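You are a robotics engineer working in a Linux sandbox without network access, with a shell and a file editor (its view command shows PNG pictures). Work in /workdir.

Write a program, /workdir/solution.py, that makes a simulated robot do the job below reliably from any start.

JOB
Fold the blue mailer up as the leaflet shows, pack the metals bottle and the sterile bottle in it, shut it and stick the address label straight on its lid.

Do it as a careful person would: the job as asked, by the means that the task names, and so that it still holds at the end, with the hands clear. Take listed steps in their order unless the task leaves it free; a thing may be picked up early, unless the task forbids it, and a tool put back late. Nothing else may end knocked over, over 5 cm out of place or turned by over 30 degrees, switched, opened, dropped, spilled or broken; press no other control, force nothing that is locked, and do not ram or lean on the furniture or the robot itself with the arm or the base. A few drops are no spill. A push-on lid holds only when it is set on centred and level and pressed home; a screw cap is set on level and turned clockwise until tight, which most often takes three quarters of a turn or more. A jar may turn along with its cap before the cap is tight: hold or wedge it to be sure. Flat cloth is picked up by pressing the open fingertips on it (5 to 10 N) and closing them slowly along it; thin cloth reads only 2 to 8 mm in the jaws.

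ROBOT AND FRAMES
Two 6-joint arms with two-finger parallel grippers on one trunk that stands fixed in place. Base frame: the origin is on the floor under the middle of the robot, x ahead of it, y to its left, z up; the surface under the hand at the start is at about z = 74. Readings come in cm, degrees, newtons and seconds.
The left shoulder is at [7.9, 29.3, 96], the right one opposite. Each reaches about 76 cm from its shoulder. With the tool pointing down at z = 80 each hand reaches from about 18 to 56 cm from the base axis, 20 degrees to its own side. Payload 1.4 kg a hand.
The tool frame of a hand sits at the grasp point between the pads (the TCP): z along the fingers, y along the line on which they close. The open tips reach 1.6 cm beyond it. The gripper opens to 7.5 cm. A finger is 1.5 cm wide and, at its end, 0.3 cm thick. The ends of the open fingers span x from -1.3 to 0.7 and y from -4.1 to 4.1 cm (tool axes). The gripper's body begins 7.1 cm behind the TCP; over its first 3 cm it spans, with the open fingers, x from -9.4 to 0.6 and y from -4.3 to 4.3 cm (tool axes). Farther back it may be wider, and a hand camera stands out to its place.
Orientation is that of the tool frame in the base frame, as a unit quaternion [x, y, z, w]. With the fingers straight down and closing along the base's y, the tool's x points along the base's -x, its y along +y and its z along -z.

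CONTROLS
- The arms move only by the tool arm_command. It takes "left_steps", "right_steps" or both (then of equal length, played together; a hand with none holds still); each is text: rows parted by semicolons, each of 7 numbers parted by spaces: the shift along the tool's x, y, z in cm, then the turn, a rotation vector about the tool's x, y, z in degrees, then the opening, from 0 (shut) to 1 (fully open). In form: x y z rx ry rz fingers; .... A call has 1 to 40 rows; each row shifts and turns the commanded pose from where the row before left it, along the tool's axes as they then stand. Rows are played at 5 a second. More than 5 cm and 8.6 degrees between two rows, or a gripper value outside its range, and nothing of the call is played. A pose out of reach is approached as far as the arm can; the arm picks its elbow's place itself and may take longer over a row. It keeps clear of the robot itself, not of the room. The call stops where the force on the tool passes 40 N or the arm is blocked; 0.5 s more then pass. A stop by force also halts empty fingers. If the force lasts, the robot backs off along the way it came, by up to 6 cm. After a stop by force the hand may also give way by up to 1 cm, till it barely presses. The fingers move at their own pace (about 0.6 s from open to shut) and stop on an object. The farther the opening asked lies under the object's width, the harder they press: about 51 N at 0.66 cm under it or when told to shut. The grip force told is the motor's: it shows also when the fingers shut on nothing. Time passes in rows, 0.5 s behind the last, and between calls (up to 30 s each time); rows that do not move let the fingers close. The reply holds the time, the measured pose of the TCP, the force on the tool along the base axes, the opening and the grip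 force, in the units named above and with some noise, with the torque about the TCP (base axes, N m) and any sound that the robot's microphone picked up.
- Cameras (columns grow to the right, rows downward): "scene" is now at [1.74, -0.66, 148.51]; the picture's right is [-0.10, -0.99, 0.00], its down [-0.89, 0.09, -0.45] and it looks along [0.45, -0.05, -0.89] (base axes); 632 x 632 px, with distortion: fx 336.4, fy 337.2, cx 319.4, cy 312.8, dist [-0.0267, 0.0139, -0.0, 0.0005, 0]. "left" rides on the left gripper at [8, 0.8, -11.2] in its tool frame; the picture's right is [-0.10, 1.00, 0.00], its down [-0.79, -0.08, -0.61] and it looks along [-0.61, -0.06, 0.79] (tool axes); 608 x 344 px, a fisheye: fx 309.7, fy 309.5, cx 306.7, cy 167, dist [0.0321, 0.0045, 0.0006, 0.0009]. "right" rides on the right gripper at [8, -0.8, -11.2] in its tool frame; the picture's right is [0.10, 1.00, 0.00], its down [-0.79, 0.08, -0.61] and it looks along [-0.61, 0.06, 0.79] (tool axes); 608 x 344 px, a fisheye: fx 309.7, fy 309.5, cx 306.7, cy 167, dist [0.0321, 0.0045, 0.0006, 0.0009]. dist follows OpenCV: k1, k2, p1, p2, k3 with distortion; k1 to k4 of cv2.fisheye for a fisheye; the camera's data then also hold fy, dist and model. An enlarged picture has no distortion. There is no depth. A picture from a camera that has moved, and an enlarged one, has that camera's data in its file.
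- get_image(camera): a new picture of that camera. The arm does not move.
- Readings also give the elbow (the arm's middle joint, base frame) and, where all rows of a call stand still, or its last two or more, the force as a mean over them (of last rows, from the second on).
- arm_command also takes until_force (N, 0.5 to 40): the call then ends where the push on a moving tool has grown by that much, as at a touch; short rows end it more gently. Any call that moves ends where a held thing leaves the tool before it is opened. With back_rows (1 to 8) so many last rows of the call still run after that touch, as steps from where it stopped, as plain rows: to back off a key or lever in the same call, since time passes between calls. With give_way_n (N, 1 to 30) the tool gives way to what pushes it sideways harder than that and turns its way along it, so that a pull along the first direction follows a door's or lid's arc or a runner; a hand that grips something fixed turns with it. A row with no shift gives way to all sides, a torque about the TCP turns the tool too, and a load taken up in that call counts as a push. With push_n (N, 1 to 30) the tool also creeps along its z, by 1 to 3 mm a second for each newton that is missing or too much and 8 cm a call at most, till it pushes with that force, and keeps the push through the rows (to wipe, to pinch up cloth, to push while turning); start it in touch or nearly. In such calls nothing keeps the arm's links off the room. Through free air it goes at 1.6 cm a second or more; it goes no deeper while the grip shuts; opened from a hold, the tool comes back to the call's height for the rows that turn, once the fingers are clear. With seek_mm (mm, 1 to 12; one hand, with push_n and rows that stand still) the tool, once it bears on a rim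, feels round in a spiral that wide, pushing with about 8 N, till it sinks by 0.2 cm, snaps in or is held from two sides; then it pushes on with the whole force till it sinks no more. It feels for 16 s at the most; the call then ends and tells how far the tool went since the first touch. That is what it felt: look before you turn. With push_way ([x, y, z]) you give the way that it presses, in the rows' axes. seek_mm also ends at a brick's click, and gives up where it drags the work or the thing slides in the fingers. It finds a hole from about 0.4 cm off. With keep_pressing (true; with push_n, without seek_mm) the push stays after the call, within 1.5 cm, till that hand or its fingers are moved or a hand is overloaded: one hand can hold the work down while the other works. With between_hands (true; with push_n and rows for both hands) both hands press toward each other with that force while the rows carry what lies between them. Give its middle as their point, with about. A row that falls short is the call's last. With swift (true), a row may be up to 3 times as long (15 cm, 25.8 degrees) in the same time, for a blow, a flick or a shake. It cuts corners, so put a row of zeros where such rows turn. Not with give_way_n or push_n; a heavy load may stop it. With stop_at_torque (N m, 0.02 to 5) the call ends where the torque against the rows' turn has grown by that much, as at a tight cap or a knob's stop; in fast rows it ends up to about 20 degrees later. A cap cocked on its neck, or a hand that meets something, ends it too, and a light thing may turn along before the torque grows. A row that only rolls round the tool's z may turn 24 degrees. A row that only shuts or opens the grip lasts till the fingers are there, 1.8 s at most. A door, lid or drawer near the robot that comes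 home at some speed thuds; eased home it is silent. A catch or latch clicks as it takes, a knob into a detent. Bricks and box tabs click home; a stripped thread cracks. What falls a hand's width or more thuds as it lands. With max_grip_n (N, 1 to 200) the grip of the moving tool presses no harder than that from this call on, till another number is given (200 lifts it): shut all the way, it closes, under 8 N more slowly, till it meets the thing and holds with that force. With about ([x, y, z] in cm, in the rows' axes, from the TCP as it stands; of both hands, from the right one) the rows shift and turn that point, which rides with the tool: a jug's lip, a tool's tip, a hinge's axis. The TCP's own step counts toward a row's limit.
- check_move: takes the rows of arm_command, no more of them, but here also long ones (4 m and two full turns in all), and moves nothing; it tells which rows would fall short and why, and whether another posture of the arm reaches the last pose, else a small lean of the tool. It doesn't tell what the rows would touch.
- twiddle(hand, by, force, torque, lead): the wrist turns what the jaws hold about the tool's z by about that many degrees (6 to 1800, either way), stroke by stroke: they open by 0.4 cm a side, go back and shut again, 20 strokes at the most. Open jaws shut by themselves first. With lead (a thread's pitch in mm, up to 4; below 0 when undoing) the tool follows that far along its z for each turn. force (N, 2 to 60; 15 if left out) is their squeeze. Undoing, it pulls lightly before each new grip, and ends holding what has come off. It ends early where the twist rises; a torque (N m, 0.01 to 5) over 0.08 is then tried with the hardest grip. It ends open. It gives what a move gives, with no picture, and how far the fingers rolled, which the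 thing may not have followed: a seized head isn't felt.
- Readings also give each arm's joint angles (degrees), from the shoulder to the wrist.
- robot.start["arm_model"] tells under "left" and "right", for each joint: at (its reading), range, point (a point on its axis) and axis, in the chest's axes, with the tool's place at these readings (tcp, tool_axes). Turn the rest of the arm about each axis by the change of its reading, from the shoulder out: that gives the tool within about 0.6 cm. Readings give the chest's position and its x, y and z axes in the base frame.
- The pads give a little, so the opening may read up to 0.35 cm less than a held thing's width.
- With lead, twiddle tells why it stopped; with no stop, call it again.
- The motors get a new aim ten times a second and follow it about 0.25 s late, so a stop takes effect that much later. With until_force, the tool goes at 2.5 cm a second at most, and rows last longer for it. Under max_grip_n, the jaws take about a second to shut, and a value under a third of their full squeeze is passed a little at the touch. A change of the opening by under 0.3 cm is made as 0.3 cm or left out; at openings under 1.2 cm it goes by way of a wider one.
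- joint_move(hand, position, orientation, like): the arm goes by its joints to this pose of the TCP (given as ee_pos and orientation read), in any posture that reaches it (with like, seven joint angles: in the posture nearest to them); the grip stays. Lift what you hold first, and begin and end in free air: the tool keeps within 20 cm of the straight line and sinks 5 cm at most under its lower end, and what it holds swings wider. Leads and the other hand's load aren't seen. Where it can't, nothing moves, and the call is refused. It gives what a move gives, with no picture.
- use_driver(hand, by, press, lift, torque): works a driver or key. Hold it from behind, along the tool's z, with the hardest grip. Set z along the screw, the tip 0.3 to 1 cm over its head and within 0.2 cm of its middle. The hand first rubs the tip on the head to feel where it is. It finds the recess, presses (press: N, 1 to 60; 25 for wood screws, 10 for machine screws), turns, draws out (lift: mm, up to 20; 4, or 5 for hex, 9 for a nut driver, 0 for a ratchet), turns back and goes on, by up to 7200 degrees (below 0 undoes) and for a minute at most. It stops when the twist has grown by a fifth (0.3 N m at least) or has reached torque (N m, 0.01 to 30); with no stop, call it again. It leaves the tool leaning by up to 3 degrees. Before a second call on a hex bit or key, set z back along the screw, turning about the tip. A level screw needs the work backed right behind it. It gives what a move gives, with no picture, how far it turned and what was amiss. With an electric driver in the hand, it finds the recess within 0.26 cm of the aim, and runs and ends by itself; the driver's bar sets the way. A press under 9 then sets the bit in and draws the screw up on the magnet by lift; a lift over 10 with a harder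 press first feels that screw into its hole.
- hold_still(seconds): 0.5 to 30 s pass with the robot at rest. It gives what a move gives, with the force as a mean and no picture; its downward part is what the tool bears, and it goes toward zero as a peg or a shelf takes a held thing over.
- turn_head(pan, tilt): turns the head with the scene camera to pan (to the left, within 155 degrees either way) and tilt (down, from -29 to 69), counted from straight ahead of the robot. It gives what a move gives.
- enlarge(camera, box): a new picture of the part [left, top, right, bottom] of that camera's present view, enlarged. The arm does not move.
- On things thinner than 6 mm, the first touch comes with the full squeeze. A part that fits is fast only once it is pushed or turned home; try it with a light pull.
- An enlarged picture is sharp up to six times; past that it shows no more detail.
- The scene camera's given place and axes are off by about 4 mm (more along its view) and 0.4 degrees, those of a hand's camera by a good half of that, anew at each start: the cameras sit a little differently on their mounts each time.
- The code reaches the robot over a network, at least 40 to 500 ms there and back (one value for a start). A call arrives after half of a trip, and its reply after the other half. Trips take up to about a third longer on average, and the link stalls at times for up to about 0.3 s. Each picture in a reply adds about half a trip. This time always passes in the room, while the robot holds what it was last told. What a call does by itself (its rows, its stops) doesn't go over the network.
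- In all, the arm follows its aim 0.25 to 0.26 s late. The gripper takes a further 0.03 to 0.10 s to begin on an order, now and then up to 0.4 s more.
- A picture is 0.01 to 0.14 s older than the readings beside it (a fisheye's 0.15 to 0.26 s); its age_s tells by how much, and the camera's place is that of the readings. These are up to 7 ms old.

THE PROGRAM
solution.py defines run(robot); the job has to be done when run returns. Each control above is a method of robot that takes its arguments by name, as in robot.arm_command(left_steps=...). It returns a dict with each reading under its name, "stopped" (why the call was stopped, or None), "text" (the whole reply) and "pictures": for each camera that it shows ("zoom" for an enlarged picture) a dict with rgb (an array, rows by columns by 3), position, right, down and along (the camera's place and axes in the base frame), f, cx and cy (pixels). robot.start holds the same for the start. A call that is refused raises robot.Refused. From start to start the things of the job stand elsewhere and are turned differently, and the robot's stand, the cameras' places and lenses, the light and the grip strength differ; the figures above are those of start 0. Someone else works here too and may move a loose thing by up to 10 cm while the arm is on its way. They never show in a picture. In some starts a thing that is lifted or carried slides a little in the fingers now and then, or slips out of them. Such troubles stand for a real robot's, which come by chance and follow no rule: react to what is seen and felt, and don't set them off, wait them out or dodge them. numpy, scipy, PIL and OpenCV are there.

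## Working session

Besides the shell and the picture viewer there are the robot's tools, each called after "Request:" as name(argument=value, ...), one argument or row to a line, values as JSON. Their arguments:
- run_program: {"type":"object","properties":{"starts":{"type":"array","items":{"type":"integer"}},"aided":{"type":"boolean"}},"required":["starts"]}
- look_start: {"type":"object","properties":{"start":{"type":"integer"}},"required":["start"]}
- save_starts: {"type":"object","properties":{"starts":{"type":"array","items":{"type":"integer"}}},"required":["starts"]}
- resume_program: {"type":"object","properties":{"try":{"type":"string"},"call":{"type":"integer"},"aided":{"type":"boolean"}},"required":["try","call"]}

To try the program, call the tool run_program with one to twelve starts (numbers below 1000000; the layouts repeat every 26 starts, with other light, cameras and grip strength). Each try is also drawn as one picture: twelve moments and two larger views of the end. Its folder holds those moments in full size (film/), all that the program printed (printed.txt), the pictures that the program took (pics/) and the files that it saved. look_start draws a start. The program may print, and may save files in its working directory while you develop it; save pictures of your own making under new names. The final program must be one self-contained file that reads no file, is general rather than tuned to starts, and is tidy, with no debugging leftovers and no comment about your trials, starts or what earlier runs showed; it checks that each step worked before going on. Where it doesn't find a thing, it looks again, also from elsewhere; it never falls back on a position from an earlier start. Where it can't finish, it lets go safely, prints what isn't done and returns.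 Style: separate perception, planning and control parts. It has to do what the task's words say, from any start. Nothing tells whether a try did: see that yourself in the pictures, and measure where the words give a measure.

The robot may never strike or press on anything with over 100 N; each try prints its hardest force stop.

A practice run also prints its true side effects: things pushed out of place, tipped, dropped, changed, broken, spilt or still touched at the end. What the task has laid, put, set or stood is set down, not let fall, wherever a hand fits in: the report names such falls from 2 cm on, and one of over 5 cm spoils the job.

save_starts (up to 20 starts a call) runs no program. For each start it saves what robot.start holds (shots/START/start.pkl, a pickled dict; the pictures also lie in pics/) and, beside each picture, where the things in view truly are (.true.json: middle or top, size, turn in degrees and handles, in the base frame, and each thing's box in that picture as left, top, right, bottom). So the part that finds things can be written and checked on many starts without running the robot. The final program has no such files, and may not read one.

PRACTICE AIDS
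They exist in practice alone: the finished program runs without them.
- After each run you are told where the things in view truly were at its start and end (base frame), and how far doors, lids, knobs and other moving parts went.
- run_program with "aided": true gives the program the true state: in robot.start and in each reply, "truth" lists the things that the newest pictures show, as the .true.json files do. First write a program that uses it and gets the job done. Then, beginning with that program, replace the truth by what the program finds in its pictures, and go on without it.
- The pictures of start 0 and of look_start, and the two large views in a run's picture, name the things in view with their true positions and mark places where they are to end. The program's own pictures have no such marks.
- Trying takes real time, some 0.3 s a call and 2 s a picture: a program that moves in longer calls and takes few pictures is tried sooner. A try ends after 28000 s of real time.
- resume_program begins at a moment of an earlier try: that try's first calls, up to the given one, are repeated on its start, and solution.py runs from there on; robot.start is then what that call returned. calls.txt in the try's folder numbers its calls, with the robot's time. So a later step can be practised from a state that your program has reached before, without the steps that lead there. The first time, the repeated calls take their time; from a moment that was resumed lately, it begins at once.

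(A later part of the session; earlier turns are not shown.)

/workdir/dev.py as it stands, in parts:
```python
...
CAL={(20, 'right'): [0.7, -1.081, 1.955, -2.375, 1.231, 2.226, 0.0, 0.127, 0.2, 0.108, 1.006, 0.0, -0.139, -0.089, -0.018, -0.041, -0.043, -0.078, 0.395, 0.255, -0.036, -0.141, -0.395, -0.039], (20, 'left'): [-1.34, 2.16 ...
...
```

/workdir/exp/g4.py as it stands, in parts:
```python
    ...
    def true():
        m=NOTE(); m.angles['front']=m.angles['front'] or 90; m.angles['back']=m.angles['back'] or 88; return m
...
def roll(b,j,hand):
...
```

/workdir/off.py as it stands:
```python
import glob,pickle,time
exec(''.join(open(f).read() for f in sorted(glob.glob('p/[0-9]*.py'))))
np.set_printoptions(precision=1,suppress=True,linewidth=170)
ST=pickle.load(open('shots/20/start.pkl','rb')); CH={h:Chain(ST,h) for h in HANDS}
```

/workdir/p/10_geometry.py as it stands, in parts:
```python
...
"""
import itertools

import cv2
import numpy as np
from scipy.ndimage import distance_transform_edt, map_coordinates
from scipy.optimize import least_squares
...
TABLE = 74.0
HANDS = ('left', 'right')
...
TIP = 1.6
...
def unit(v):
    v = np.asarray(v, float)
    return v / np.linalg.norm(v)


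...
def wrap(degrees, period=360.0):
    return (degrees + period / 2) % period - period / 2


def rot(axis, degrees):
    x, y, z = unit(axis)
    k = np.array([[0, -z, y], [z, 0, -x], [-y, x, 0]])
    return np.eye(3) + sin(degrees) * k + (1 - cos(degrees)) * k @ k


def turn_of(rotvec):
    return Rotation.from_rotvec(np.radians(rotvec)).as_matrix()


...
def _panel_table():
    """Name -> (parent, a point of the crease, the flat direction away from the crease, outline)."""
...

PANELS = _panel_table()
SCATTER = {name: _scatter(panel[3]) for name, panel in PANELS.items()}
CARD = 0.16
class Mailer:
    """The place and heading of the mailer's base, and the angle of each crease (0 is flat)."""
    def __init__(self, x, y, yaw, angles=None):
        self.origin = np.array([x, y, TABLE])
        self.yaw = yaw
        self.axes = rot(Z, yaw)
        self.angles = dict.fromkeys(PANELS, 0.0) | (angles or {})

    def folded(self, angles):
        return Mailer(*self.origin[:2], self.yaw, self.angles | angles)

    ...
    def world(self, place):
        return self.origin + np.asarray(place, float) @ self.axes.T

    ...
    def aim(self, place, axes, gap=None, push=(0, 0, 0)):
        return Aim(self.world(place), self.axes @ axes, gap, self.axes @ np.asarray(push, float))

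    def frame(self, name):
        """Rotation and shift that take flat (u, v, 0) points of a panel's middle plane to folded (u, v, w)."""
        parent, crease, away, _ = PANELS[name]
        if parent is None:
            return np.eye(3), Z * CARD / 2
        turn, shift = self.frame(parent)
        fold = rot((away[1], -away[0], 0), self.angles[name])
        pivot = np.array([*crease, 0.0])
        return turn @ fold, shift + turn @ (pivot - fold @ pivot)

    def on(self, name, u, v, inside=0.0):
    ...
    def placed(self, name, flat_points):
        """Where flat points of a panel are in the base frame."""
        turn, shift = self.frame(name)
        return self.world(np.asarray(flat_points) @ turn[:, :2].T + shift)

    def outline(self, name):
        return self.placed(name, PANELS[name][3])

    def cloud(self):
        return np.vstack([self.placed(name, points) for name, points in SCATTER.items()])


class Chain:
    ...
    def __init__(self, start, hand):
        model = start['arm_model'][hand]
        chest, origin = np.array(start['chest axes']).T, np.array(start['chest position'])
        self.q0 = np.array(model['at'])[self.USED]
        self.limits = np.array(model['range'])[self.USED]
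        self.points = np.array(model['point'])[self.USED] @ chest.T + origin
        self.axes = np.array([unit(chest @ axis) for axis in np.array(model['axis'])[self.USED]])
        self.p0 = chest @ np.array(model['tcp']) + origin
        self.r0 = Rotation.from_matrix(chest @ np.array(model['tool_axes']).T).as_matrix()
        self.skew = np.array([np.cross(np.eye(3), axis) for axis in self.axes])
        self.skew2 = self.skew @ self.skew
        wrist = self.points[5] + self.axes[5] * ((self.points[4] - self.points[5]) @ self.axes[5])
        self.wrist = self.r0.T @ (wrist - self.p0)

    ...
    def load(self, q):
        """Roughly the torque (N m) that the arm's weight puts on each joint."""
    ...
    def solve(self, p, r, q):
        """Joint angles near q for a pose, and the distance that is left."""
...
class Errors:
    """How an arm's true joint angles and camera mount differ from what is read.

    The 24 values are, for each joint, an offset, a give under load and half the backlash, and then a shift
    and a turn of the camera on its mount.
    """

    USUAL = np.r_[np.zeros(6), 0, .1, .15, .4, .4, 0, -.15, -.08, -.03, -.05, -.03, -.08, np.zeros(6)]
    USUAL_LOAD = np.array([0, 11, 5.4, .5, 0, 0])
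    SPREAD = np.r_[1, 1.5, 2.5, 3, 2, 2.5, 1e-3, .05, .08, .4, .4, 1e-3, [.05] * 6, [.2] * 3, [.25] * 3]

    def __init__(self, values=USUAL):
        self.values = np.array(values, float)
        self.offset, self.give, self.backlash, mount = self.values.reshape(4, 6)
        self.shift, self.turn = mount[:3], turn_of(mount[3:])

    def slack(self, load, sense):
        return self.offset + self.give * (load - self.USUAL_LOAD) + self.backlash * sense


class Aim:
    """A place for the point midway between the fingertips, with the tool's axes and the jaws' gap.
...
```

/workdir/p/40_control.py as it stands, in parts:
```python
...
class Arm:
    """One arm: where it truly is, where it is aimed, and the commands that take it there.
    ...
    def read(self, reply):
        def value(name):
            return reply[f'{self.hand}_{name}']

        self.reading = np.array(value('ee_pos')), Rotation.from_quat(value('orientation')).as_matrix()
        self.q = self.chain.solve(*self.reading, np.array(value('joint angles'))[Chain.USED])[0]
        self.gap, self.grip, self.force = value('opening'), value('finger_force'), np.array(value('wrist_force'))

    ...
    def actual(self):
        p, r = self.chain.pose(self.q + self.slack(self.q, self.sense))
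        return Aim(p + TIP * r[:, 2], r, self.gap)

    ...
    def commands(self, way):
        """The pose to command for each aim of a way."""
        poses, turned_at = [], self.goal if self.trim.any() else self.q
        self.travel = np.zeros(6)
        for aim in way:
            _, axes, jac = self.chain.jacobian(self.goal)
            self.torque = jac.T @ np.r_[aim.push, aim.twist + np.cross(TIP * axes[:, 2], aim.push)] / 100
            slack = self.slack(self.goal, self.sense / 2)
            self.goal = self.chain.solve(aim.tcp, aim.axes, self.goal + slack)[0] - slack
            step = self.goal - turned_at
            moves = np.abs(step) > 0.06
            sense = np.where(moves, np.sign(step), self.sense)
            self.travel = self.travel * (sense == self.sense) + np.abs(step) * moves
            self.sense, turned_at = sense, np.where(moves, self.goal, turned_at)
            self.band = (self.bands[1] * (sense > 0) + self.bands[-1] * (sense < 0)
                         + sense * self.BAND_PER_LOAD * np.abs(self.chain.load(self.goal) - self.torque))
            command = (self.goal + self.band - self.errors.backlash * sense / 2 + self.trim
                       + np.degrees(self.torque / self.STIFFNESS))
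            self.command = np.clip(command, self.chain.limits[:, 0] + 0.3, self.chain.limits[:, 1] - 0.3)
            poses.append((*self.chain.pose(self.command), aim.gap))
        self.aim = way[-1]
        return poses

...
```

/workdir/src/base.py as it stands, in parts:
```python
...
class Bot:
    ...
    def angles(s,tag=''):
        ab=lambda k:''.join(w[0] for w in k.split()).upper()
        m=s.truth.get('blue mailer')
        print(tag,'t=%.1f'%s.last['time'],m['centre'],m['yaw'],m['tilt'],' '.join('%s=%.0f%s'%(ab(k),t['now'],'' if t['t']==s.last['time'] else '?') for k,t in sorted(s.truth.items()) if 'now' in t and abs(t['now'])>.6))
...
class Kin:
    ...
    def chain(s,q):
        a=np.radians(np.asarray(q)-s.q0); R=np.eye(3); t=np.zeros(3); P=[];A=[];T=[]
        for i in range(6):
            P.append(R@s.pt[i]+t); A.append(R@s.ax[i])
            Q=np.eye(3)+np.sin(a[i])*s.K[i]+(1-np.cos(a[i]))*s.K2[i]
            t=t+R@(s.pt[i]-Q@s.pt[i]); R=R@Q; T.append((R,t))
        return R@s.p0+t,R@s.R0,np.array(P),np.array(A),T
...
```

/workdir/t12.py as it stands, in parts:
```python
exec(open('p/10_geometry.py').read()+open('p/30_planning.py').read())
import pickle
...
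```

View /workdir/v/s.png

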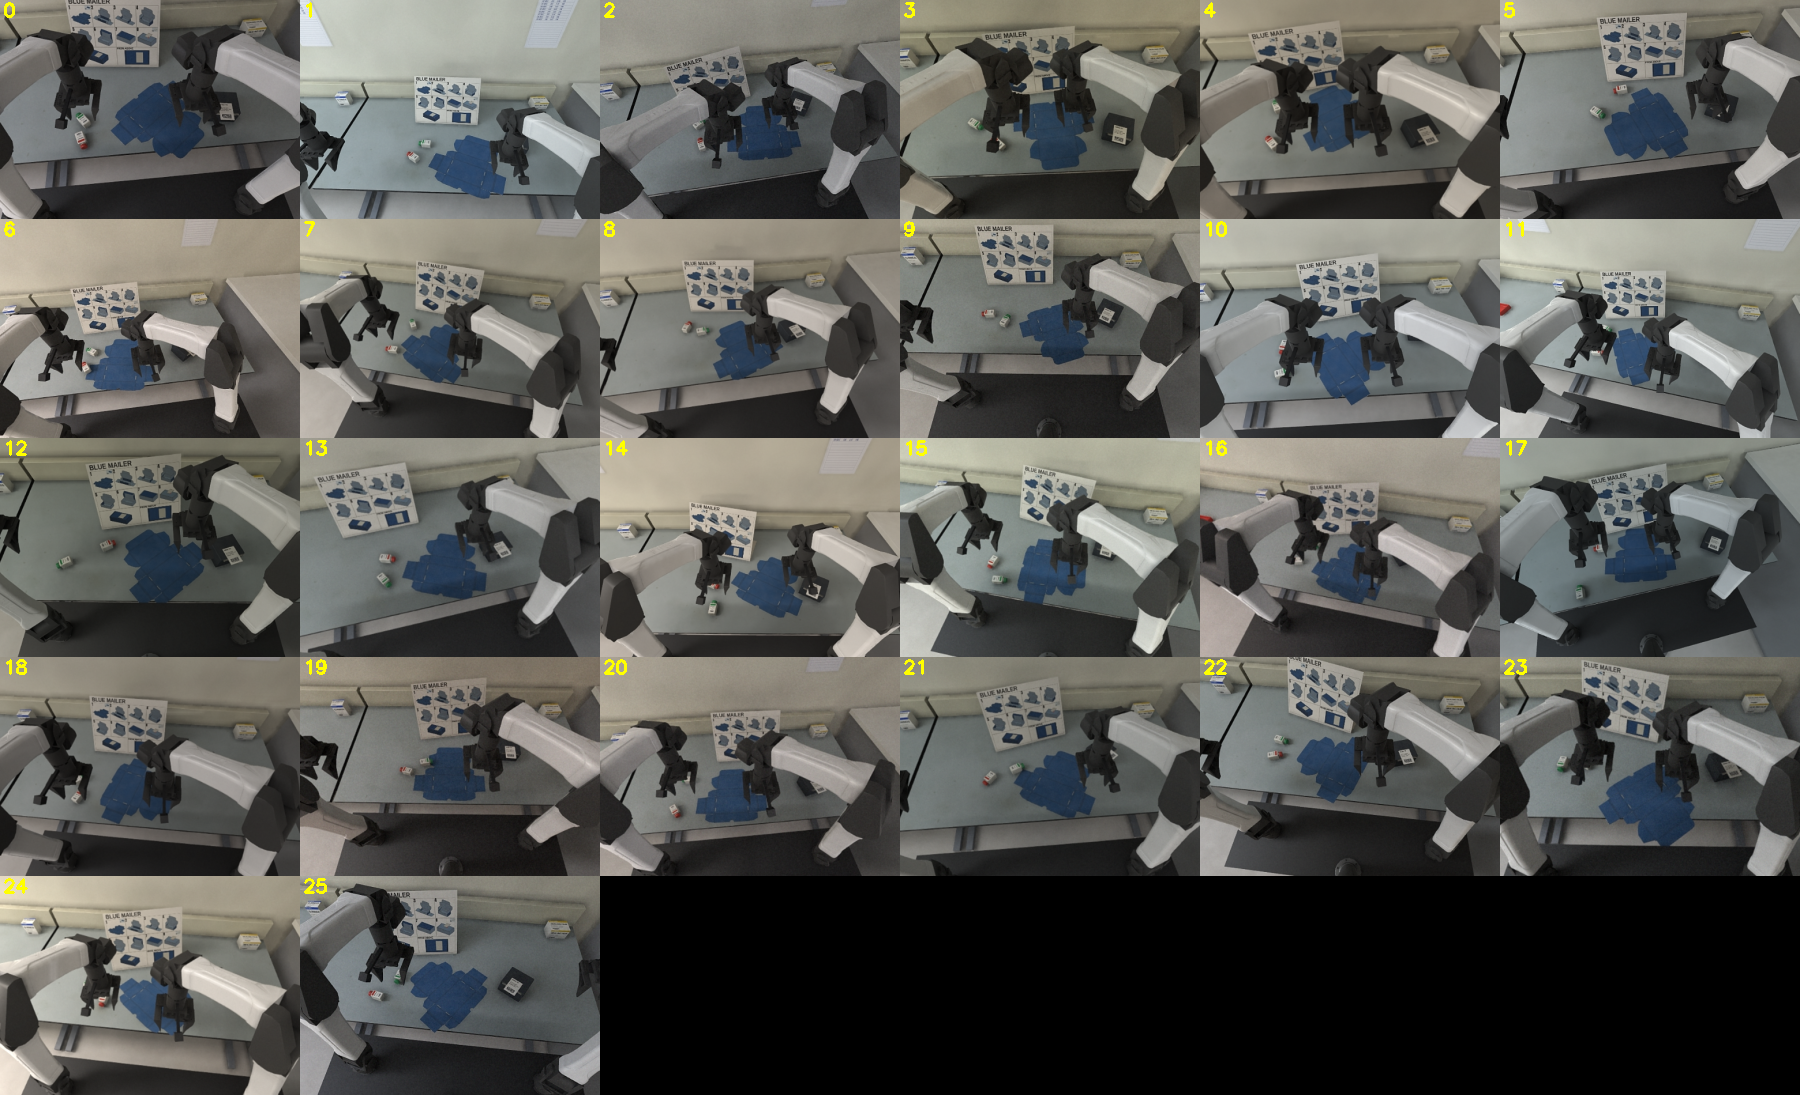

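```bash
cd /workdir; cat > p/20_perception.py <<'E'


# ======================================================================================================
# Perception
# ======================================================================================================

class View:
    """A picture and the camera that took it."""

    BLUE = 0.21

    def __init__(self, picture, mount_error=np.zeros(6)):
        self.rgb = picture['rgb']
        self.focal = np.array([picture['f'], picture.get('fy', picture['f'])])
        self.centre = np.array([picture['cx'], picture['cy']])
        self.model, self.dist = picture.get('model'), picture.get('dist')
        axes = np.column_stack([picture['right'], picture['down'], picture['along']])
        self.given = np.array(picture['position'], float), Rotation.from_matrix(axes).as_matrix()
        self.pose = self.corrected(mount_error)
        self.smooth = cv2.GaussianBlur(self.rgb.astype(np.float32), (0, 0), 1.0)
        red, _, blue = self.smooth.transpose(2, 0, 1)
        self.blueness = (blue - red) / (blue + red + 12)
        self.brightness = self.smooth.mean(2)

    def corrected(self, error):
        """The camera's pose after a shift and a turn along its own axes."""
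        position, axes = self.given
        return position + axes @ error[:3], axes @ turn_of(error[3:])

    def project(self, points, pose=None):
        position, axes = pose or self.pose
        local = (np.asarray(points, float) - position) @ axes
        across, depth, k = local[..., :2], local[..., 2:], self.dist
        if self.model == 'fisheye':
            radius = np.linalg.norm(across, axis=-1, keepdims=True) + 1e-9
            angle = np.arctan2(radius, depth)
            flat = across / radius * angle * np.polyval([*k[3::-1], 1], angle ** 2)
        else:
            flat = across / np.maximum(depth, 1e-3)
            if self.model:
                square = np.minimum((flat ** 2).sum(-1, keepdims=True), 4)
                tangential = np.array([k[3], k[2]])
                flat = (flat * (np.polyval([k[4], k[1], k[0], 1], square) + 2 * (flat @ tangential)[..., None])
                        + tangential * square)
        return flat * self.focal + self.centre

    @staticmethod
    def sample(image, pixels, outside=np.nan):
        return map_coordinates(image, [pixels[..., 1], pixels[..., 0]], order=1, cval=outside)

    def from_above(self, corner, size, step, height=TABLE):
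        """The picture on a level plane, indexed by x and y, and the point that each of its pixels shows."""
        x, y = np.meshgrid(*(corner[i] + np.arange(0, size[i], step) for i in (0, 1)), indexing='ij')
        points = np.dstack([x, y, np.full_like(x, height)])
        return cv2.remap(self.smooth, self.project(points).astype(np.float32), None, cv2.INTER_LINEAR), points


class Rim:
    """The points on the mailer's outlines that a camera sees, and the way out of the card at each."""

    STEP = 0.5

    def __init__(self, view, mailer, pose=None, names=PANELS):
        self.view, self.pose = view, pose or view.pose
        parts = [(name, *self._outline(name)) for name in names]
        self.names = np.concatenate([[name] * len(flat) for name, flat, _, _ in parts])
        self.flat, along, self.cut = (np.concatenate([part[i] for part in parts]) for i in (1, 2, 3))
        points = self.points(mailer)
        pixels = view.project(points, self.pose)
        tangent = view.project(self.points(mailer, self.flat + 0.05 * along), self.pose) - pixels
        self.length = np.linalg.norm(tangent, axis=1) + 1e-9
        normal = tangent[:, ::-1] * (1, -1) / self.length[:, None]
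        beyond = self.points(mailer, self.flat + 0.3 * along[:, ::-1] * (1, -1))
        self.normal = normal * np.sign(((view.project(beyond, self.pose) - pixels) * normal).sum(1))[:, None]
        self.length /= np.median(self.length)
        self.pixels = pixels
        inside = np.all((pixels > 3) & (pixels < np.array(view.rgb.shape[1::-1]) - 4), axis=1)
        nearer = mailer.first_hit(self.pose[0], points) < 1 - 0.25 / np.linalg.norm(points - self.pose[0], axis=1)
        self.on_silhouette = np.isinf(mailer.first_hit(self.pose[0], beyond))
        self.keep(inside & ~nearer & (self.length > 0.25))

    @staticmethod
    @functools.cache
    def _outline(name):
        """Points round a flat panel, anticlockwise, with the outline's direction and whether it is a cut edge."""
        corners = np.array(PANELS[name][3], float)
        corners = corners[::int(np.sign(cv2.contourArea(corners.astype(np.float32), oriented=True)))]
        points, along = [], []
        for a, b in zip(corners, np.roll(corners, -1, 0)):
            count = int(np.linalg.norm(b - a) / Rim.STEP)
            points += [a + (b - a) * (i + 0.5) / count for i in range(count)]
            along += [unit(b - a)] * count
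        points, along = np.array(points).reshape(-1, 2), np.array(along).reshape(-1, 2)
        neighbour = panel_at(points + 0.12 * along[:, ::-1] * (1, -1))
        joined = [i for i, other in enumerate(PANELS) if name == PANELS[other][0] or other == PANELS[name][0]]
        return points, along, ~np.isin(neighbour, joined)

    def keep(self, chosen):
        for field in ('names', 'flat', 'cut', 'length', 'normal', 'pixels', 'on_silhouette'):
            setattr(self, field, getattr(self, field)[chosen])

    def points(self, mailer, flat=None):
        """The points in the base frame, each on that face of the card which is turned to the camera."""
        flat = self.flat if flat is None else flat
        points = np.empty((len(flat), 3))
        for name in set(self.names):
            own = self.names == name
            normal = mailer.axes @ mailer.normal(name)
            points[own] = mailer.placed(name, flat[own])
            points[own] += normal * CARD / 2 * np.sign(normal @ (self.pose[0] - points[own][0]))
        return points

    def match_silhouette(self, reach):
        """Keeps the points of the silhouette near which the blue ends in the picture, and notes where."""
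        self.keep(self.on_silhouette)
        offsets = np.arange(-reach - 3, reach + 3.01, 0.5)
        lines = self.pixels[:, None] + self.normal[:, None] * offsets[:, None]
        blue, bright = (View.sample(image, lines) for image in (self.view.blueness, self.view.brightness))
        fall = np.nan_to_num(blue[:, 4:-8] - blue[:, 8:-4])
        rows, best = np.arange(len(lines)), np.clip(fall.argmax(1), 1, fall.shape[1] - 2)
        before, peak, after = (fall[rows, best + i] for i in (-1, 0, 1))
        fraction = np.clip((before - after) / np.minimum(2 * (before - 2 * peak + after), -1e-6), -1, 1)
        self.pixels = self.pixels + self.normal * (offsets[best + 6] + fraction / 2)[:, None]
        found = ((peak > 0.08) & (blue[rows, best] > View.BLUE) & (blue[rows, best + 12] < View.BLUE)
                 & (bright[rows, best + 12] > bright[rows, best]))
        self.keep(found)
        return found.mean() if len(found) else 0.0

    def misfit(self, points, pose):
        """How many pixels each point lies outside its match."""
        return ((self.view.project(points, pose) - self.pixels) * self.normal).sum(1)


def robust(misfits, scale=1.0):
    """Residuals whose squares grow only slowly for outliers."""
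    return np.sign(misfits) * np.sqrt(np.log1p((misfits / scale) ** 2))


class MailerFinder:
    """Fits the mailer's place and its crease angles to one picture of the head camera."""

    def __init__(self, view):
        self.view = view
        self.shrink = 1.0
        self.blue = self.mask = None
        logs = np.log(view.smooth + 8)
        self.gradient = [np.dstack([cv2.Sobel(logs, -1, *order, scale=1 / 8) for order in ((1, 0), (0, 1))])]

    def _prepare(self, mailer, cell):
        """Makes a small picture of the blue, with pixels of about that many cm."""
        distance = np.linalg.norm(mailer.origin - self.view.pose[0])
        self.shrink = min(1.0, distance / self.view.focal[0] / cell)
        blue = cv2.morphologyEx((self.view.blueness > View.BLUE).astype(np.uint8), cv2.MORPH_OPEN, np.ones((3, 3)))
        outlines, _ = cv2.findContours(cv2.morphologyEx(blue, cv2.MORPH_CLOSE, np.ones((5, 5))), cv2.RETR_EXTERNAL,
                                       cv2.CHAIN_APPROX_SIMPLE)
        least = 30 * (self.view.focal[0] / distance) ** 2
        blue = cv2.drawContours(0 * blue, [line for line in outlines if cv2.contourArea(line) > least], -1, 1, -1)
        self.blue = cv2.resize(blue.astype(np.float32), None, fx=self.shrink, fy=self.shrink, interpolation=cv2.INTER_AREA)

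    def silhouette(self, mailer):
        picture = np.zeros(self.blue.shape, np.uint8)
        for name in PANELS:
            corners = (self.view.project(mailer.outline(name)) + 0.5) * self.shrink - 0.5
            cv2.fillPoly(picture, [np.round(corners * 16).astype(np.int32)], 1, shift=4)
        return picture.astype(np.float32)

    def overlap(self, mailer):
        drawn = self.silhouette(mailer)
        return np.minimum(drawn, self.blue).sum() / max(1.0, np.maximum(drawn, self.blue).sum())

    def _shifted_onto_blue(self, mailer, reach):
        pad = int(reach * self.shrink * self.view.focal[0] / np.linalg.norm(mailer.origin - self.view.pose[0])) + 1
        fits = cv2.matchTemplate(np.pad(self.blue, pad), self.silhouette(mailer), cv2.TM_CCORR)
        shift = (np.array(cv2.minMaxLoc(fits)[3]) - pad) / self.shrink
        pixels = self.view.project(mailer.origin + np.array([0 * X, X, Y]))
        move = np.linalg.solve((pixels[1:] - pixels[0]).T, shift)
        return mailer.moved(*(mailer.origin[:2] + move), mailer.yaw)

    def search(self, guess, reach, turn):
        """The place within that reach and turn of a guess where the mailer covers the blue best."""
        self._prepare(guess, 0.6)
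        turned = [guess.moved(*guess.origin[:2], guess.yaw + change) for change in np.arange(-turn, turn + 1, 6)]
        found = [self._shifted_onto_blue(self._shifted_onto_blue(mailer, reach), 3) for mailer in turned]
        return max(found, key=self.overlap)

    def _edge_support(self, mailer, names):
        """How well the cut edges of some panels lie on edges of the picture, in cm of length."""
        rim = Rim(self.view, mailer, names=names)
        rim.keep(rim.cut)
        spots = rim.pixels[:, None] + rim.normal[:, None] * np.arange(-2, 2.1)[:, None]
        columns, rows = np.round(spots).astype(int).transpose(2, 0, 1)
        gradient = self.gradient[0][rows, columns].reshape(*rows.shape, 2, 3)
        across = np.linalg.norm(np.einsum('nkic,ni->nkc', gradient, rim.normal), axis=2)
        strength = across ** 3 / ((gradient ** 2).sum((2, 3)) + 1e-9)
        return ((np.clip(strength.max(1, initial=0) / 0.06, 0, 1) - 0.4) * np.minimum(rim.length, 1)).sum() * Rim.STEP

    def scan(self, mailer, name, angles):
        """The mailer with that one of the angles at a crease which explains the picture best."""
        carried = [other for other in PANELS if name in lineage(other)]
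        area = (np.linalg.norm(mailer.origin - self.view.pose[0]) / self.view.focal[0] / self.shrink) ** 2

        def worth(state):
            wrong = np.abs(self.silhouette(state) - self.blue).sum() * area
            return self._edge_support(state, carried) - wrong - abs(state.angles[name] - mailer.angles[name]) / 100

        return max((mailer.folded({name: angle}) for angle in angles), key=worth)

    def refine(self, mailer, spreads, reaches=(8, 4, 3)):
        """Moves the silhouette onto the picture's; spreads tells which creases may turn, and about how far."""
        names, first = list(spreads), mailer
        spread = np.array([5, 5, 20, *spreads.values()], float)

        def state(values):
            return Mailer(*(first.origin[:2] + values[:2]), first.yaw + values[2],
                          first.angles | {name: first.angles[name] + change for name, change in zip(names, values[3:])})

        values = np.zeros(len(spread))
        for reach in reaches:
            rim = Rim(self.view, state(values))
            rim.match_silhouette(reach)
            values = least_squares(lambda v: np.r_[robust(rim.misfit(rim.points(state(v)), None), reach / 3), v / spread],
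                                   values, x_scale=spread, max_nfev=6).x
        return state(values)

    def fit(self, guess, ranges):
        """The mailer as the picture shows it, and how well it fits; ranges gives the angles that creases may have."""
        def scanned(mailer, step):
            self._prepare(mailer, 0.2)
            for name, (low, high) in ranges.items():
                mailer = self.scan(mailer, name, np.r_[mailer.angles[name], np.arange(low, high + 1, step)])
            return mailer

        spreads = {name: 3.0 for name, angle in guess.angles.items() if angle} | dict.fromkeys(ranges, 8.0)
        self._prepare(guess, 0.2)
        mailer = self.refine(scanned(guess, 6), spreads)
        if self.overlap(mailer) < 0.95:
            moved = self.refine(scanned(self.search(guess, 14, 60), 6), spreads)
            mailer = max(mailer, moved, key=self.overlap)
        mailer = self.refine(scanned(mailer, 3), spreads)
        return mailer, self.overlap(mailer)


class Sighting:
    """A hand camera's picture of the flat blank, with the state of the arm that held the camera."""

    def __init__(self, view, arm):
        self.view, self.hand, self.chain = view, arm.hand, arm.chain
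        self.q, self.sense, self.load = arm.q.copy(), arm.sense.copy(), arm.chain.load(arm.q)
        (tcp, axes), (position, camera) = arm.reading, view.given
        self.mount = (position - tcp) @ axes, axes.T @ camera
        self.rim = None

    def camera(self, errors):
        tcp, axes = self.chain.pose(self.q + errors.slack(self.load, self.sense))
        return tcp + axes @ (self.mount[0] + errors.shift), axes @ errors.turn @ self.mount[1]

    def match(self, blank, errors):
        """Finds the blank's outline in the picture; tells whether that worked."""
        position, axes = self.camera(errors)

        def pose(change):
            return position + change[:3], axes @ turn_of(change[3:])

        rim = Rim(self.view, blank, (position, axes))
        rim.keep(rim.on_silhouette)
        if len(rim.names) < 40:
            return False
        points = rim.points(blank)
        blue = cv2.GaussianBlur((self.view.blueness > View.BLUE).astype(np.float32), (0, 0), 4)

        def contrast(change):
            pixels = self.view.project(points, pose(change))
            return np.nansum(View.sample(blue, pixels - 6 * rim.normal) - View.sample(blue, pixels + 6 * rim.normal))

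        change = max((np.array([0, 0, 0, *turn]) for turn in itertools.product(range(-9, 10), range(-9, 10), (-5, 0, 5))),
                     key=contrast)
        for reach in (16, 10, 6, 3):
            rim = Rim(self.view, blank, pose(change))
            share = rim.match_silhouette(reach)
            points = rim.points(blank)
            change = least_squares(lambda c: np.r_[robust(rim.misfit(points, pose(c)), reach / 4), c / (1, 1, 1, 6, 6, 6)],
                                   change).x
        self.rim = rim
        return len(points) >= 40 and share > 0.45 and np.median(np.abs(rim.misfit(points, pose(change)))) < 0.7


def calibrate(head_view, blank, sightings):
    """Both arms' errors, the head camera's error and the blank's place that fit all pictures of the flat blank.

    Also gives each sighting's misfit in pixels.
    """
    spread = np.r_[Errors.SPREAD, Errors.SPREAD, .35, .35, .6, .35, .35, .35, 2, 2, 3]
    usual = np.r_[Errors.USUAL, Errors.USUAL, np.zeros(9)]
    head_rim = Rim(head_view, blank)
    head_rim.match_silhouette(5)
    rims = [head_rim] + [sighting.rim for sighting in sightings]
    places = [blank.local(rim.points(blank)) for rim in rims]

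    def unpack(values):
        errors = dict(zip(HANDS, map(Errors, values[:48].reshape(2, -1))))
        return errors, values[48:54], blank.moved(*(np.r_[blank.origin[:2], blank.yaw] + values[54:]))

    def misfits(values):
        errors, head_error, mailer = unpack(values)
        poses = [head_view.corrected(head_error)] + [sighting.camera(errors[sighting.hand]) for sighting in sightings]
        return [rim.misfit(mailer.world(place), pose) for rim, place, pose in zip(rims, places, poses)]

    values = usual
    for scale in (6.0, 1.5):
        values = least_squares(lambda v: np.r_[robust(np.concatenate(misfits(v)), scale) / 2, (v - usual) / spread],
                               values, x_scale=spread, max_nfev=12).x
    return *unpack(values), [np.median(np.abs(misfit)) for misfit in misfits(values)[1:]]
E
python3 - <<'E'
s=open('p/10_geometry.py').read()
s=s.replace("import itertools\n","import functools\nimport itertools\n").replace("distance_transform_edt, ","")
s=s.replace('''PANELS = _panel_table()
''','''def _flat_picture():
    picture = np.full((800, 900), -1, np.int16)
    for number, panel in enumerate(PANELS.values()):
        cv2.fillPoly(picture, [np.round((np.array(panel[3]) + (22, 12)) * 20).astype(np.int32)], number)
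    return picture


def panel_at(flat_points):
    """The number of the panel at each point (u, v) of the flat blank; -1 where there is no card."""
    column, row = np.clip(np.round((flat_points + (22, 12)) * 20), 0, (899, 799)).astype(int).T
    return FLAT_PICTURE[row, column]


def lineage(name):
    """A panel and those by which it hangs on the base."""
    return [] if name is None else [name] + lineage(PANELS[name][0])


PANELS = _panel_table()
FLAT_PICTURE = _flat_picture()
''')
s=s.replace('''        self.angles = dict.fromkeys(PANELS, 0.0) | (angles or {})
''','''        self.angles = dict.fromkeys(PANELS, 0.0) | (angles or {})
        self._frames = {}
''')
s=s.replace('''        turn, shift = self.frame(parent)
        fold = rot((away[1], -away[0], 0), self.angles[name])
        pivot = np.array([*crease, 0.0])
        return turn @ fold, shift + turn @ (pivot - fold @ pivot)
''','''        if name not in self._frames:
            turn, shift = self.frame(parent)
            fold = rot((away[1], -away[0], 0), self.angles[name])
            pivot = np.array([*crease, 0.0])
            self._frames[name] = turn @ fold, shift + turn @ (pivot - fold @ pivot)
        return self._frames[name]
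''')
s=s.replace('''    def cloud(self):''','''    def first_hit(self, eye, points):
        """At which part of its length each ray from the eye to a point first meets card."""
        eye, rays = self.local(eye), (points - eye) @ self.axes
        first = np.full(len(points), np.inf)
        for number, name in enumerate(PANELS):
            turn, shift = self.frame(name)
            start, ways = (eye - shift) @ turn, rays @ turn
            parts = -start[2] / (ways[:, 2] + 1e-12)
            hit = (panel_at(start[:2] + parts[:, None] * ways[:, :2]) == number) & (parts > 0)
            first = np.where(hit, np.minimum(first, parts), first)
        return first

    def cloud(self):''')
s=s.replace("0, .1, .15, .4, .4, 0, -.15","0, .13, .2, .5, .8, 0, -.15").replace("1e-3, .05, .08, .4, .4, 1e-3, [.05] * 6","1e-3, .015, .025, .15, .15, 1e-3, [.03] * 6")
open('p/10_geometry.py','w').write(s)
E
cat >> off.py <<'E'
import json
def mtrue(s):
    T={}
    for f in glob.glob(f'shots/{s}/pics/*.true.json'):
        for t in json.load(open(f))['things']: T[t['name'][12:]]=t
    loc={'back wall':(0,7.82),'front wall':(0,-7.74),'lid':(0,15.5),'tuck flap':(0,22.86)}
    for n,g in(('left',-1),('right',1)):
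        for k,(u,v) in {'back ear':(11.63,7.65),'front ear':(11.63,-7.64),'inner wall':(17.51,0),'outer wall':(12.08,0),'wall top':(14.83,0),'lid wing':(10.6,15.68)}.items(): loc[n+' '+k]=(g*u,v)
    ks=[k for k in loc if k in T and T[k]['name'].startswith('blue')]
    A=np.array([loc[k] for k in ks]); B=np.array([T[k]['centre'][:2] for k in ks]); a=(A-A.mean(0))@[1,1j]; b=(B-B.mean(0))@[1,1j]
    yaw=np.degrees(np.angle((b*a.conj()).sum())); M=rot(Z,yaw); return Mailer(*(B.mean(0)-M[:2,:2]@A.mean(0)),yaw)
def pic(f):
    d=json.load(open(f[:-4]+'.json')); d['rgb']=cv2.imread(f)[:,:,::-1].copy(); return d
def draw(v,m,pose=None,w=None):
    im=(255*(v.rgb[:,:,::-1]/255.)**.7).astype(np.uint8).copy(); r=Rim(v,m,pose)
    for p,s,c in zip(r.pixels,r.on_silhouette,r.cut): cv2.circle(im,tuple((p*16).astype(int).tolist()),16,(0,255,0) if s else (0,0,255) if c else (0,200,200),-1,cv2.LINE_AA,4)
    return im if w is None else cv2.resize(im,(w,im.shape[0]*w//im.shape[1]),interpolation=cv2.INTER_AREA)
def sheet(ims,cols,f='v/s.png'):
    h=max(i.shape[0] for i in ims); ims=[np.pad(i,((0,h-i.shape[0]),(0,0),(0,0))) for i in ims]; ims+=[0*ims[0]]*(-len(ims)%cols)
    cv2.imwrite(f,np.vstack([np.hstack(ims[i:i+cols]) for i in range(0,len(ims),cols)]))
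E
cat > t15.py <<'E'
exec(open('off.py').read()); np.set_printoptions(precision=2)
for s in (20,13):
    st=pickle.load(open(f'shots/{s}/start.pkl','rb')); T=mtrue(s); hv=View(st['pictures']['scene']); F=MailerFinder(hv)
    t=time.time(); m=F.refine(F.search(Mailer(42,3,0),25,180),{},(4,3,2)); print(s,T.origin,round(T.yaw,1),m.origin-T.origin,round(wrap(m.yaw-T.yaw),2),'%.1fs'%(time.time()-t))
    S=[];ims=[]
    for h,p,r,sg in pickle.load(open(f'runs/014_start{s}/cal.pkl','rb')):
        a=Arm(st,h); a.read(r); a.sense=sg; g=Sighting(View(p),a); ok=g.match(m,Errors())
        if ok: S.append(g)
        print(int(ok),end=':%d '%len(g.rim.names))
    print('%.1fs'%(time.time()-t))
    E,he,mm,res=calibrate(hv,m,S); print('%.1fs'%(time.time()-t),he,mm.origin-T.origin,round(wrap(mm.yaw-T.yaw),2),np.array(res))
    for h in HANDS: print(h,*E[h].values.reshape(4,6))
    sheet([draw(g.view,mm,g.camera(E[g.hand]),400) for g in S],4,f'v/a{s}.png')
E
python3 t15.py
```

```text
20 [37.14  5.67 74.  ] -92.1 [0.11 0.52 0.  ] -0.28 0.8s
1:149 1:107 1:180 1:89 1:141 1:136 1:152 1:184 1:151 1:137 1:115 1:157 1:175 1:121 1:163 1:106 1:148 1:162 3.4s
5.6s [-0.1   0.3  -0.59 -0.3  -0.38 -0.65] [-0.87  1.1   0.  ] 2.25 [0.35 0.38 0.47 0.34 0.46 0.43 0.26 0.25 0.36 0.47 0.39 0.32 0.54 0.69 0.33 0.33 0.34 0.63]
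left [-2.42  0.38  0.58  3.83  0.36  1.34] [0.   0.11 0.2  0.61 0.75 0.  ] [-0.18 -0.12  0.03 -0.06 -0.02 -0.06] [ 0.17  0.08  0.01 -0.   -0.25 -0.04]
right [ 2.54 -0.78  1.29 -2.18  1.36  1.86] [-0.    0.12  0.19  0.28  0.91  0.  ] [-0.15 -0.09 -0.02 -0.04 -0.04 -0.08] [ 0.24  0.22 -0.06 -0.21 -0.13 -0.06]
13 [38.02 -7.98 74.  ] -113.3 [-0.3   0.43  0.  ] -0.47 0.7s
1:161 1:106 1:153 1:182 1:178 1:89 1:147 1:122 1:116 1:155 1:127 1:128 1:166 1:81 1:108 1:121 1:172 1:79 3.2s
5.5s [-0.12 -0.25 -0.4   0.32 -0.26 -0.32] [0.51 0.75 0.  ] 0.35 [0.47 0.5  0.45 0.29 0.29 0.25 0.57 0.28 0.14 0.28 0.61 0.25 0.21 0.63 0.3  0.3  0.56 0.61]
left [-1.19  0.26  0.53 -0.    1.24  1.87] [-0.    0.13  0.21  0.61  0.76  0.  ] [-0.14 -0.1  -0.01 -0.06 -0.02 -0.08] [-0.11  0.05  0.08 -0.01 -0.38 -0.04]
right [-0.31 -0.54  1.65 -2.91 -2.02  3.75] [-0.    0.13  0.2   0.45  0.78  0.  ] [-0.16 -0.08 -0.04 -0.04 -0.   -0.08] [ 0.15  0.   -0.14 -0.02  0.16  0.03]
```

```bash
cd /workdir; cat > t16.py <<'E'
exec(open('off.py').read()); np.set_printoptions(precision=2)
src=open('p/20_perception.py').read(); src=src[src.index('def calibrate'):]
for s in (20,13):
    st=pickle.load(open(f'shots/{s}/start.pkl','rb')); T=mtrue(s); hv=View(st['pictures']['scene']); F=MailerFinder(hv)
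    m=F.refine(F.search(Mailer(42,3,0),25,180),{},(4,3,2)); S=[]
    for h,p,r,sg in pickle.load(open(f'runs/014_start{s}/cal.pkl','rb')):
        a=Arm(st,h); a.read(r); a.sense=sg; g=Sighting(View(p),a); g.match(m,Errors()); S.append(g)
    def tiperr(g,E,mm):
        p,R=g.camera(E[g.hand]); P=g.rim.points(mm)
        c=least_squares(lambda c:robust(g.rim.misfit(P,(p+c[:3],R@turn_of(c[3:])))),np.zeros(6)).x
        tip=g.mount[1].T@(np.array([0,0,1.6])-g.mount[0]); return np.r_[c[:3]+R@(turn_of(c[3:])@tip-tip),np.linalg.norm(c[3:])]
    for w in (2,5,10,20):
        exec(src.replace('scale) / 2','scale) / %g'%w)); e=[]
        for k in range(0,9,2):
            E,he,mm,res=calibrate(hv,m,[g for i,g in enumerate(S) if i%9!=k]); e+=[tiperr(S[i],E,mm) for i in (k,k+9)]
        E,he,mm,res=calibrate(hv,m,S)
        print(s,w,'cv',np.sqrt(np.mean(np.square(e),0)),'fit',np.sqrt(np.mean(np.square([tiperr(g,E,mm) for g in S]),0)),(mm.origin-T.origin)[:2],round(wrap(mm.yaw-T.yaw),2),E['left'].offset,E['left'].shift)
E
python3 t16.py
```

```text
20 2 cv [0.1  0.11 0.08 0.46] fit [0.09 0.13 0.08 0.41] [-0.87  1.1 ] 2.25 [-2.42  0.38  0.58  3.83  0.36  1.34] [0.17 0.08 0.01]
20 5 cv [0.12 0.12 0.1  0.53] fit [0.1  0.15 0.1  0.47] [-0.62  0.88] 1.88 [-2.23  0.47  0.41  3.62  0.38  1.17] [-0.02  0.06  0.03]
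20 10 cv [0.19 0.15 0.16 0.77] fit [0.15 0.17 0.13 0.67] [-0.34  0.49] 1.29 [-1.81  0.83 -0.12  3.38  0.53  0.97] [-0.09  0.05  0.03]
20 20 cv [0.42 0.22 0.3  1.85] fit [0.38 0.22 0.23 1.74] [ 0.02 -0.15] 0.49 [-0.93  0.67  0.34  1.66  1.04  0.82] [-0.04  0.02  0.01]
13 2 cv [0.1  0.09 0.08 0.45] fit [0.07 0.09 0.07 0.38] [0.51 0.75] 0.35 [-1.19  0.26  0.53 -0.    1.24  1.87] [-0.11  0.05  0.08]
13 5 cv [0.09 0.1  0.08 0.45] fit [0.07 0.1  0.08 0.39] [0.49 0.7 ] 0.23 [-1.08  0.3   0.52 -0.13  1.32  1.9 ] [-0.13  0.05  0.  ]
13 10 cv [0.1  0.13 0.11 0.53] fit [0.08 0.11 0.1  0.45] [0.44 0.64] 0.3 [-0.98  0.31  0.42 -0.11  1.38  2.03] [-0.1   0.03 -0.01]
13 20 cv [0.34 0.22 0.25 1.3 ] fit [0.25 0.2  0.19 1.03] [0.13 0.36] 0.29 [-0.68  0.3   0.38 -0.11  1.24  2.12] [-0.04  0.03 -0.  ]
```

```bash
cd /workdir; cat > t16.py <<'E'
exec(open('off.py').read()); np.set_printoptions(precision=2)
src=open('p/20_perception.py').read(); src=src[src.index('def calibrate'):]
for s in (20,13):
    st=pickle.load(open(f'shots/{s}/start.pkl','rb')); T=mtrue(s); hv=View(st['pictures']['scene']); F=MailerFinder(hv)
    m=F.refine(F.search(Mailer(42,3,0),25,180),{},(4,3,2)); S=[]
    for h,p,r,sg in pickle.load(open(f'runs/014_start{s}/cal.pkl','rb')):
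        a=Arm(st,h); a.read(r); a.sense=sg; g=Sighting(View(p),a); g.match(m,Errors()); S.append(g)
    for hands in (HANDS,['left'],['right']):
        E,he,mm,res=calibrate(hv,m,[g for g in S if g.hand in hands]); r=Rim(hv,m); r.match_silhouette(5)
        print(s,hands,(mm.origin-T.origin)[:2],round(wrap(mm.yaw-T.yaw),2),he,len(r.names),np.percentile(np.abs(r.misfit(r.points(mm),hv.corrected(he))),[50,90]),[E[h].offset for h in hands])
    exec(src.replace('.35, .35, .35, 2, 2, 3]','.35, .35, .35, 1e-3, 1e-3, 1e-3]').replace('def calibrate','def fixed').replace('scale) / 2','scale) / 3'))
    E,he,mm,res=fixed(hv,T,S); print('fixed',he,np.array(res))
    print({(s,h):E[h].values.round(3).tolist() for h in HANDS})
    print(st['chest position'],st['chest axes'])
E
python3 t16.py
```

```text
20 ('left', 'right') [-0.87  1.1 ] 2.25 [-0.1   0.3  -0.59 -0.3  -0.38 -0.65] 189 [0.65 1.77] [array([-2.42,  0.38,  0.58,  3.83,  0.36,  1.34]), array([ 2.54, -0.78,  1.29, -2.18,  1.36,  1.86])]
20 ['left'] [-1.67  0.15] 0.72 [ 0.2   0.52 -0.96 -0.57  0.12 -0.38] 189 [0.49 1.07] [array([-0.65,  0.3 ,  0.71,  3.78,  0.32,  1.55])]
20 ['right'] [0.62 0.05] 0.08 [ 0.16 -0.15 -0.08  0.26  0.18 -0.12] 189 [0.21 0.61] [array([ 0.37, -0.67,  1.03, -2.18,  1.35,  1.85])]
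fixed [ 0.16  0.03 -0.16  0.01  0.2  -0.07] [0.71 0.47 0.41 0.44 0.48 0.5  0.34 0.23 0.51 1.59 0.48 0.42 0.46 2.12 1.04 1.01 2.21 1.21]
{(20, 'left'): [-1.361, 1.777, -2.118, 4.641, 0.475, 0.299, 0.0, 0.114, 0.199, 0.815, 0.642, 0.0, -0.174, -0.085, 0.007, -0.08, -0.006, -0.086, -0.274, 0.017, 0.187, -0.063, 0.109, -0.014], (20, 'right'): [0.758, -1.218, 1.991, -2.338, 1.345, 2.279, 0.0, 0.135, 0.201, 0.298, 0.881, 0.0, -0.138, -0.085, -0.02, -0.045, -0.043, -0.078, 0.322, 0.226, -0.054, -0.205, -0.236, -0.059]}
[-0.0, -0.0, 96.0] [[1.0, -0.0004, 0.0], [0.0004, 1.0, 0.0], [0.0, 0.0, 1.0]]
13 ('left', 'right') [0.51 0.75] 0.35 [-0.12 -0.25 -0.4   0.32 -0.26 -0.32] 254 [0.26 0.84] [array([-1.19,  0.26,  0.53, -0.  ,  1.24,  1.87]), array([-0.31, -0.54,  1.65, -2.91, -2.02,  3.75])]
13 ['left'] [-0.2   0.02] -0.19 [ 0.13 -0.08 -0.66  0.13  0.16 -0.1 ] 254 [0.24 0.71] [array([-0.1 ,  0.09,  0.76, -0.17,  1.27,  2.39])]
13 ['right'] [0.64 0.68] -0.14 [-0.12 -0.29 -0.34  0.37 -0.21 -0.1 ] 254 [0.24 0.77] [array([-0.58, -0.66,  1.71, -2.99, -2.08,  3.99])]
fixed [ 0.11 -0.13 -0.4   0.2   0.13 -0.11] [0.58 0.84 0.76 0.47 0.48 0.94 1.06 0.52 0.68 0.3  0.46 0.28 0.18 0.51 0.34 0.39 0.47 0.57]
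{(13, 'left'): [-0.244, 0.277, 0.478, -0.188, 1.301, 2.438, 0.0, 0.127, 0.202, 0.581, 0.762, 0.0, -0.151, -0.092, -0.018, -0.048, -0.027, -0.08, -0.181, -0.011, 0.11, -0.011, -0.297, -0.025], (13, 'right'): [-0.942, -0.75, 2.447, -2.515, -2.117, 3.308, 0.0, 0.154, 0.206, 0.219, 0.902, 0.0, -0.15, -0.075, -0.041, -0.048, -0.01, -0.082, 0.287, -0.004, -0.361, -0.174, -0.149, 0.03]}
[0.0, -0.0, 96.0] [[1.0, -0.0004, 0.0], [0.0004, 1.0, 0.0], [0.0, 0.0, 1.0]]
```

```bash
cd /workdir; python3 - <<'E'
s=open('p/10_geometry.py').read()
s=s.replace('''    The 24 values are, for each joint, an offset, a give under load and half the backlash, and then a shift
    and a turn of the camera on its mount.''','''    The 27 values are, for each joint, an offset, a give under load and half the backlash; then a shift and a
    turn of the camera on its mount; and last a shift of the whole arm.''')
s=s.replace("-.03, -.08, np.zeros(6)]","-.03, -.08, np.zeros(9)]").replace("[.2] * 3, [.25] * 3]","[.2] * 3, [.25] * 3, 1, 1, .5]").replace("np.r_[1, 1.5, 2.5, 3, 2, 2.5,","np.r_[1, 1, 1.5, 3, 2, 2.5,")
s=s.replace('''self.values.reshape(4, 6)
        self.shift, self.turn = mount[:3], turn_of(mount[3:])''','''self.values[:24].reshape(4, 6)
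        self.shift, self.turn, self.base = mount[:3], turn_of(mount[3:]), self.values[24:]''')
open('p/10_geometry.py','w').write(s)
s=open('p/20_perception.py').read()
s=s.replace("return tcp + axes @ (self.mount[0] + errors.shift)","return tcp + errors.base + axes @ (self.mount[0] + errors.shift)")
s=s[:s.index('def calibrate')]+'''def fit_arm(blank, sightings):
    """The arm's errors that fit its pictures of the flat blank best, and each picture's misfit in pixels."""
    points = [sighting.rim.points(blank) for sighting in sightings]

    def misfits(values):
        errors = Errors(values)
        return [sighting.rim.misfit(seen, sighting.camera(errors)) for sighting, seen in zip(sightings, points)]

    values = Errors.USUAL
    for scale in (20.0, 5.0, 1.5):
        values = least_squares(lambda v: np.r_[robust(np.concatenate(misfits(v)), scale) / 3, (v - Errors.USUAL) / Errors.SPREAD],
                               values, x_scale=Errors.SPREAD, max_nfev=10).x
    return Errors(values), [np.median(np.abs(misfit)) for misfit in misfits(values)]


def fit_head(view, blank):
    """The head camera's error on its mount, as the known shape of the flat blank shows it."""
    spread = np.array([.35, .35, .6, .35, .35, .35, 2, 2, 3])
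    rim = Rim(view, blank)
    rim.match_silhouette(5)
    places = blank.local(rim.points(blank))

    def misfit(values):
        mailer = blank.moved(*(np.r_[blank.origin[:2], blank.yaw] + values[6:]))
        return np.r_[robust(rim.misfit(mailer.world(places), view.corrected(values[:6])), 1.5) / 3, values / spread]

    return least_squares(misfit, np.zeros(9), x_scale=spread).x[:6]
'''
open('p/20_perception.py','w').write(s)
s=open('p/40_control.py').read()
s=s.replace("return Aim(p + TIP * r[:, 2], r, self.gap)","return Aim(p + TIP * r[:, 2] + self.errors.base, r, self.gap)").replace("self.chain.solve(aim.tcp, aim.axes, self.goal + slack)","self.chain.solve(aim.tcp - self.errors.base, aim.axes, self.goal + slack)")
open('p/40_control.py','w').write(s)
E
cat > t16.py <<'E'
exec(open('off.py').read()); np.set_printoptions(precision=2); CAL={}
for s in (20,13):
    st=pickle.load(open(f'shots/{s}/start.pkl','rb')); T=mtrue(s); S=[]
    for h,p,r,sg in pickle.load(open(f'runs/014_start{s}/cal.pkl','rb')):
        a=Arm(st,h); a.read(r); a.sense=sg; g=Sighting(View(p),a); g.match(T,Errors()); S.append(g)
    def tiperr(g,E,mm):
        p,R=g.camera(E); P=g.rim.points(mm)
        c=least_squares(lambda c:robust(g.rim.misfit(P,(p+c[:3],R@turn_of(c[3:])))),np.zeros(6)).x
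        tip=g.mount[1].T@(np.array([0,0,1.6])-g.mount[0]); return np.r_[c[:3]+R@(turn_of(c[3:])@tip-tip),np.linalg.norm(c[3:])]
    for h in HANDS:
        G=[g for g in S if g.hand==h]; e=[tiperr(G[k],fit_arm(T,G[:k]+G[k+1:])[0],T) for k in range(9)]
        E,res=fit_arm(T,G); print(s,h,'cv',np.sqrt(np.mean(np.square(e),0)),np.array(res)); print('  ',*E.values[:24].reshape(4,6),E.base); CAL[s,h]=E.values.round(3).tolist()
d=open('dev.py').read().split('\n'); d=[('CAL='+repr(CAL)) if l.startswith('CAL=') else l for l in d]; open('dev.py','w').write('\n'.join(d))
E
python3 t16.py
```

```text
20 left cv [0.09 0.11 0.05 0.44] [0.43 0.39 0.27 0.62 0.65 0.36 0.46 0.3  0.7 ]
   [ 0.05 -0.16  0.86  3.99  0.33  1.54] [0.   0.12 0.2  0.55 0.77 0.  ] [-0.16 -0.11  0.02 -0.06 -0.03 -0.07] [ 0.14  0.06 -0.03 -0.03 -0.21 -0.03] [ 1.98  0.18 -0.29]
20 right cv [0.13 0.19 0.09 0.46] [0.38 0.3  0.57 0.26 0.49 0.39 0.34 0.32 0.32]
   [ 0.24 -0.91  0.84 -1.85  1.36  1.76] [-0.    0.12  0.19  0.4   0.84  0.  ] [-0.15 -0.08 -0.02 -0.05 -0.04 -0.08] [ 0.15  0.2  -0.06 -0.2  -0.01 -0.05] [-0.75  0.02 -0.28]
13 left cv [0.07 0.11 0.1  0.44] [0.23 0.51 0.26 0.17 0.44 0.28 0.33 0.43 0.57]
   [-0.26 -0.04  0.63  0.04  1.3   2.41] [0.   0.13 0.2  0.54 0.77 0.  ] [-0.15 -0.09 -0.02 -0.05 -0.03 -0.08] [-0.15  0.02  0.09  0.01 -0.34 -0.03] [ 0.07 -0.13 -0.19]
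13 right cv [0.1  0.1  0.06 0.42] [0.44 0.52 0.39 0.28 0.3  0.31 0.58 0.29 0.16]
   [-0.51 -0.48  1.53 -2.91 -2.03  3.9 ] [-0.    0.13  0.2   0.51  0.78  0.  ] [-0.16 -0.08 -0.03 -0.05 -0.02 -0.08] [ 0.17 -0.   -0.05 -0.    0.12  0.04] [-0.66 -0.7   0.07]
```

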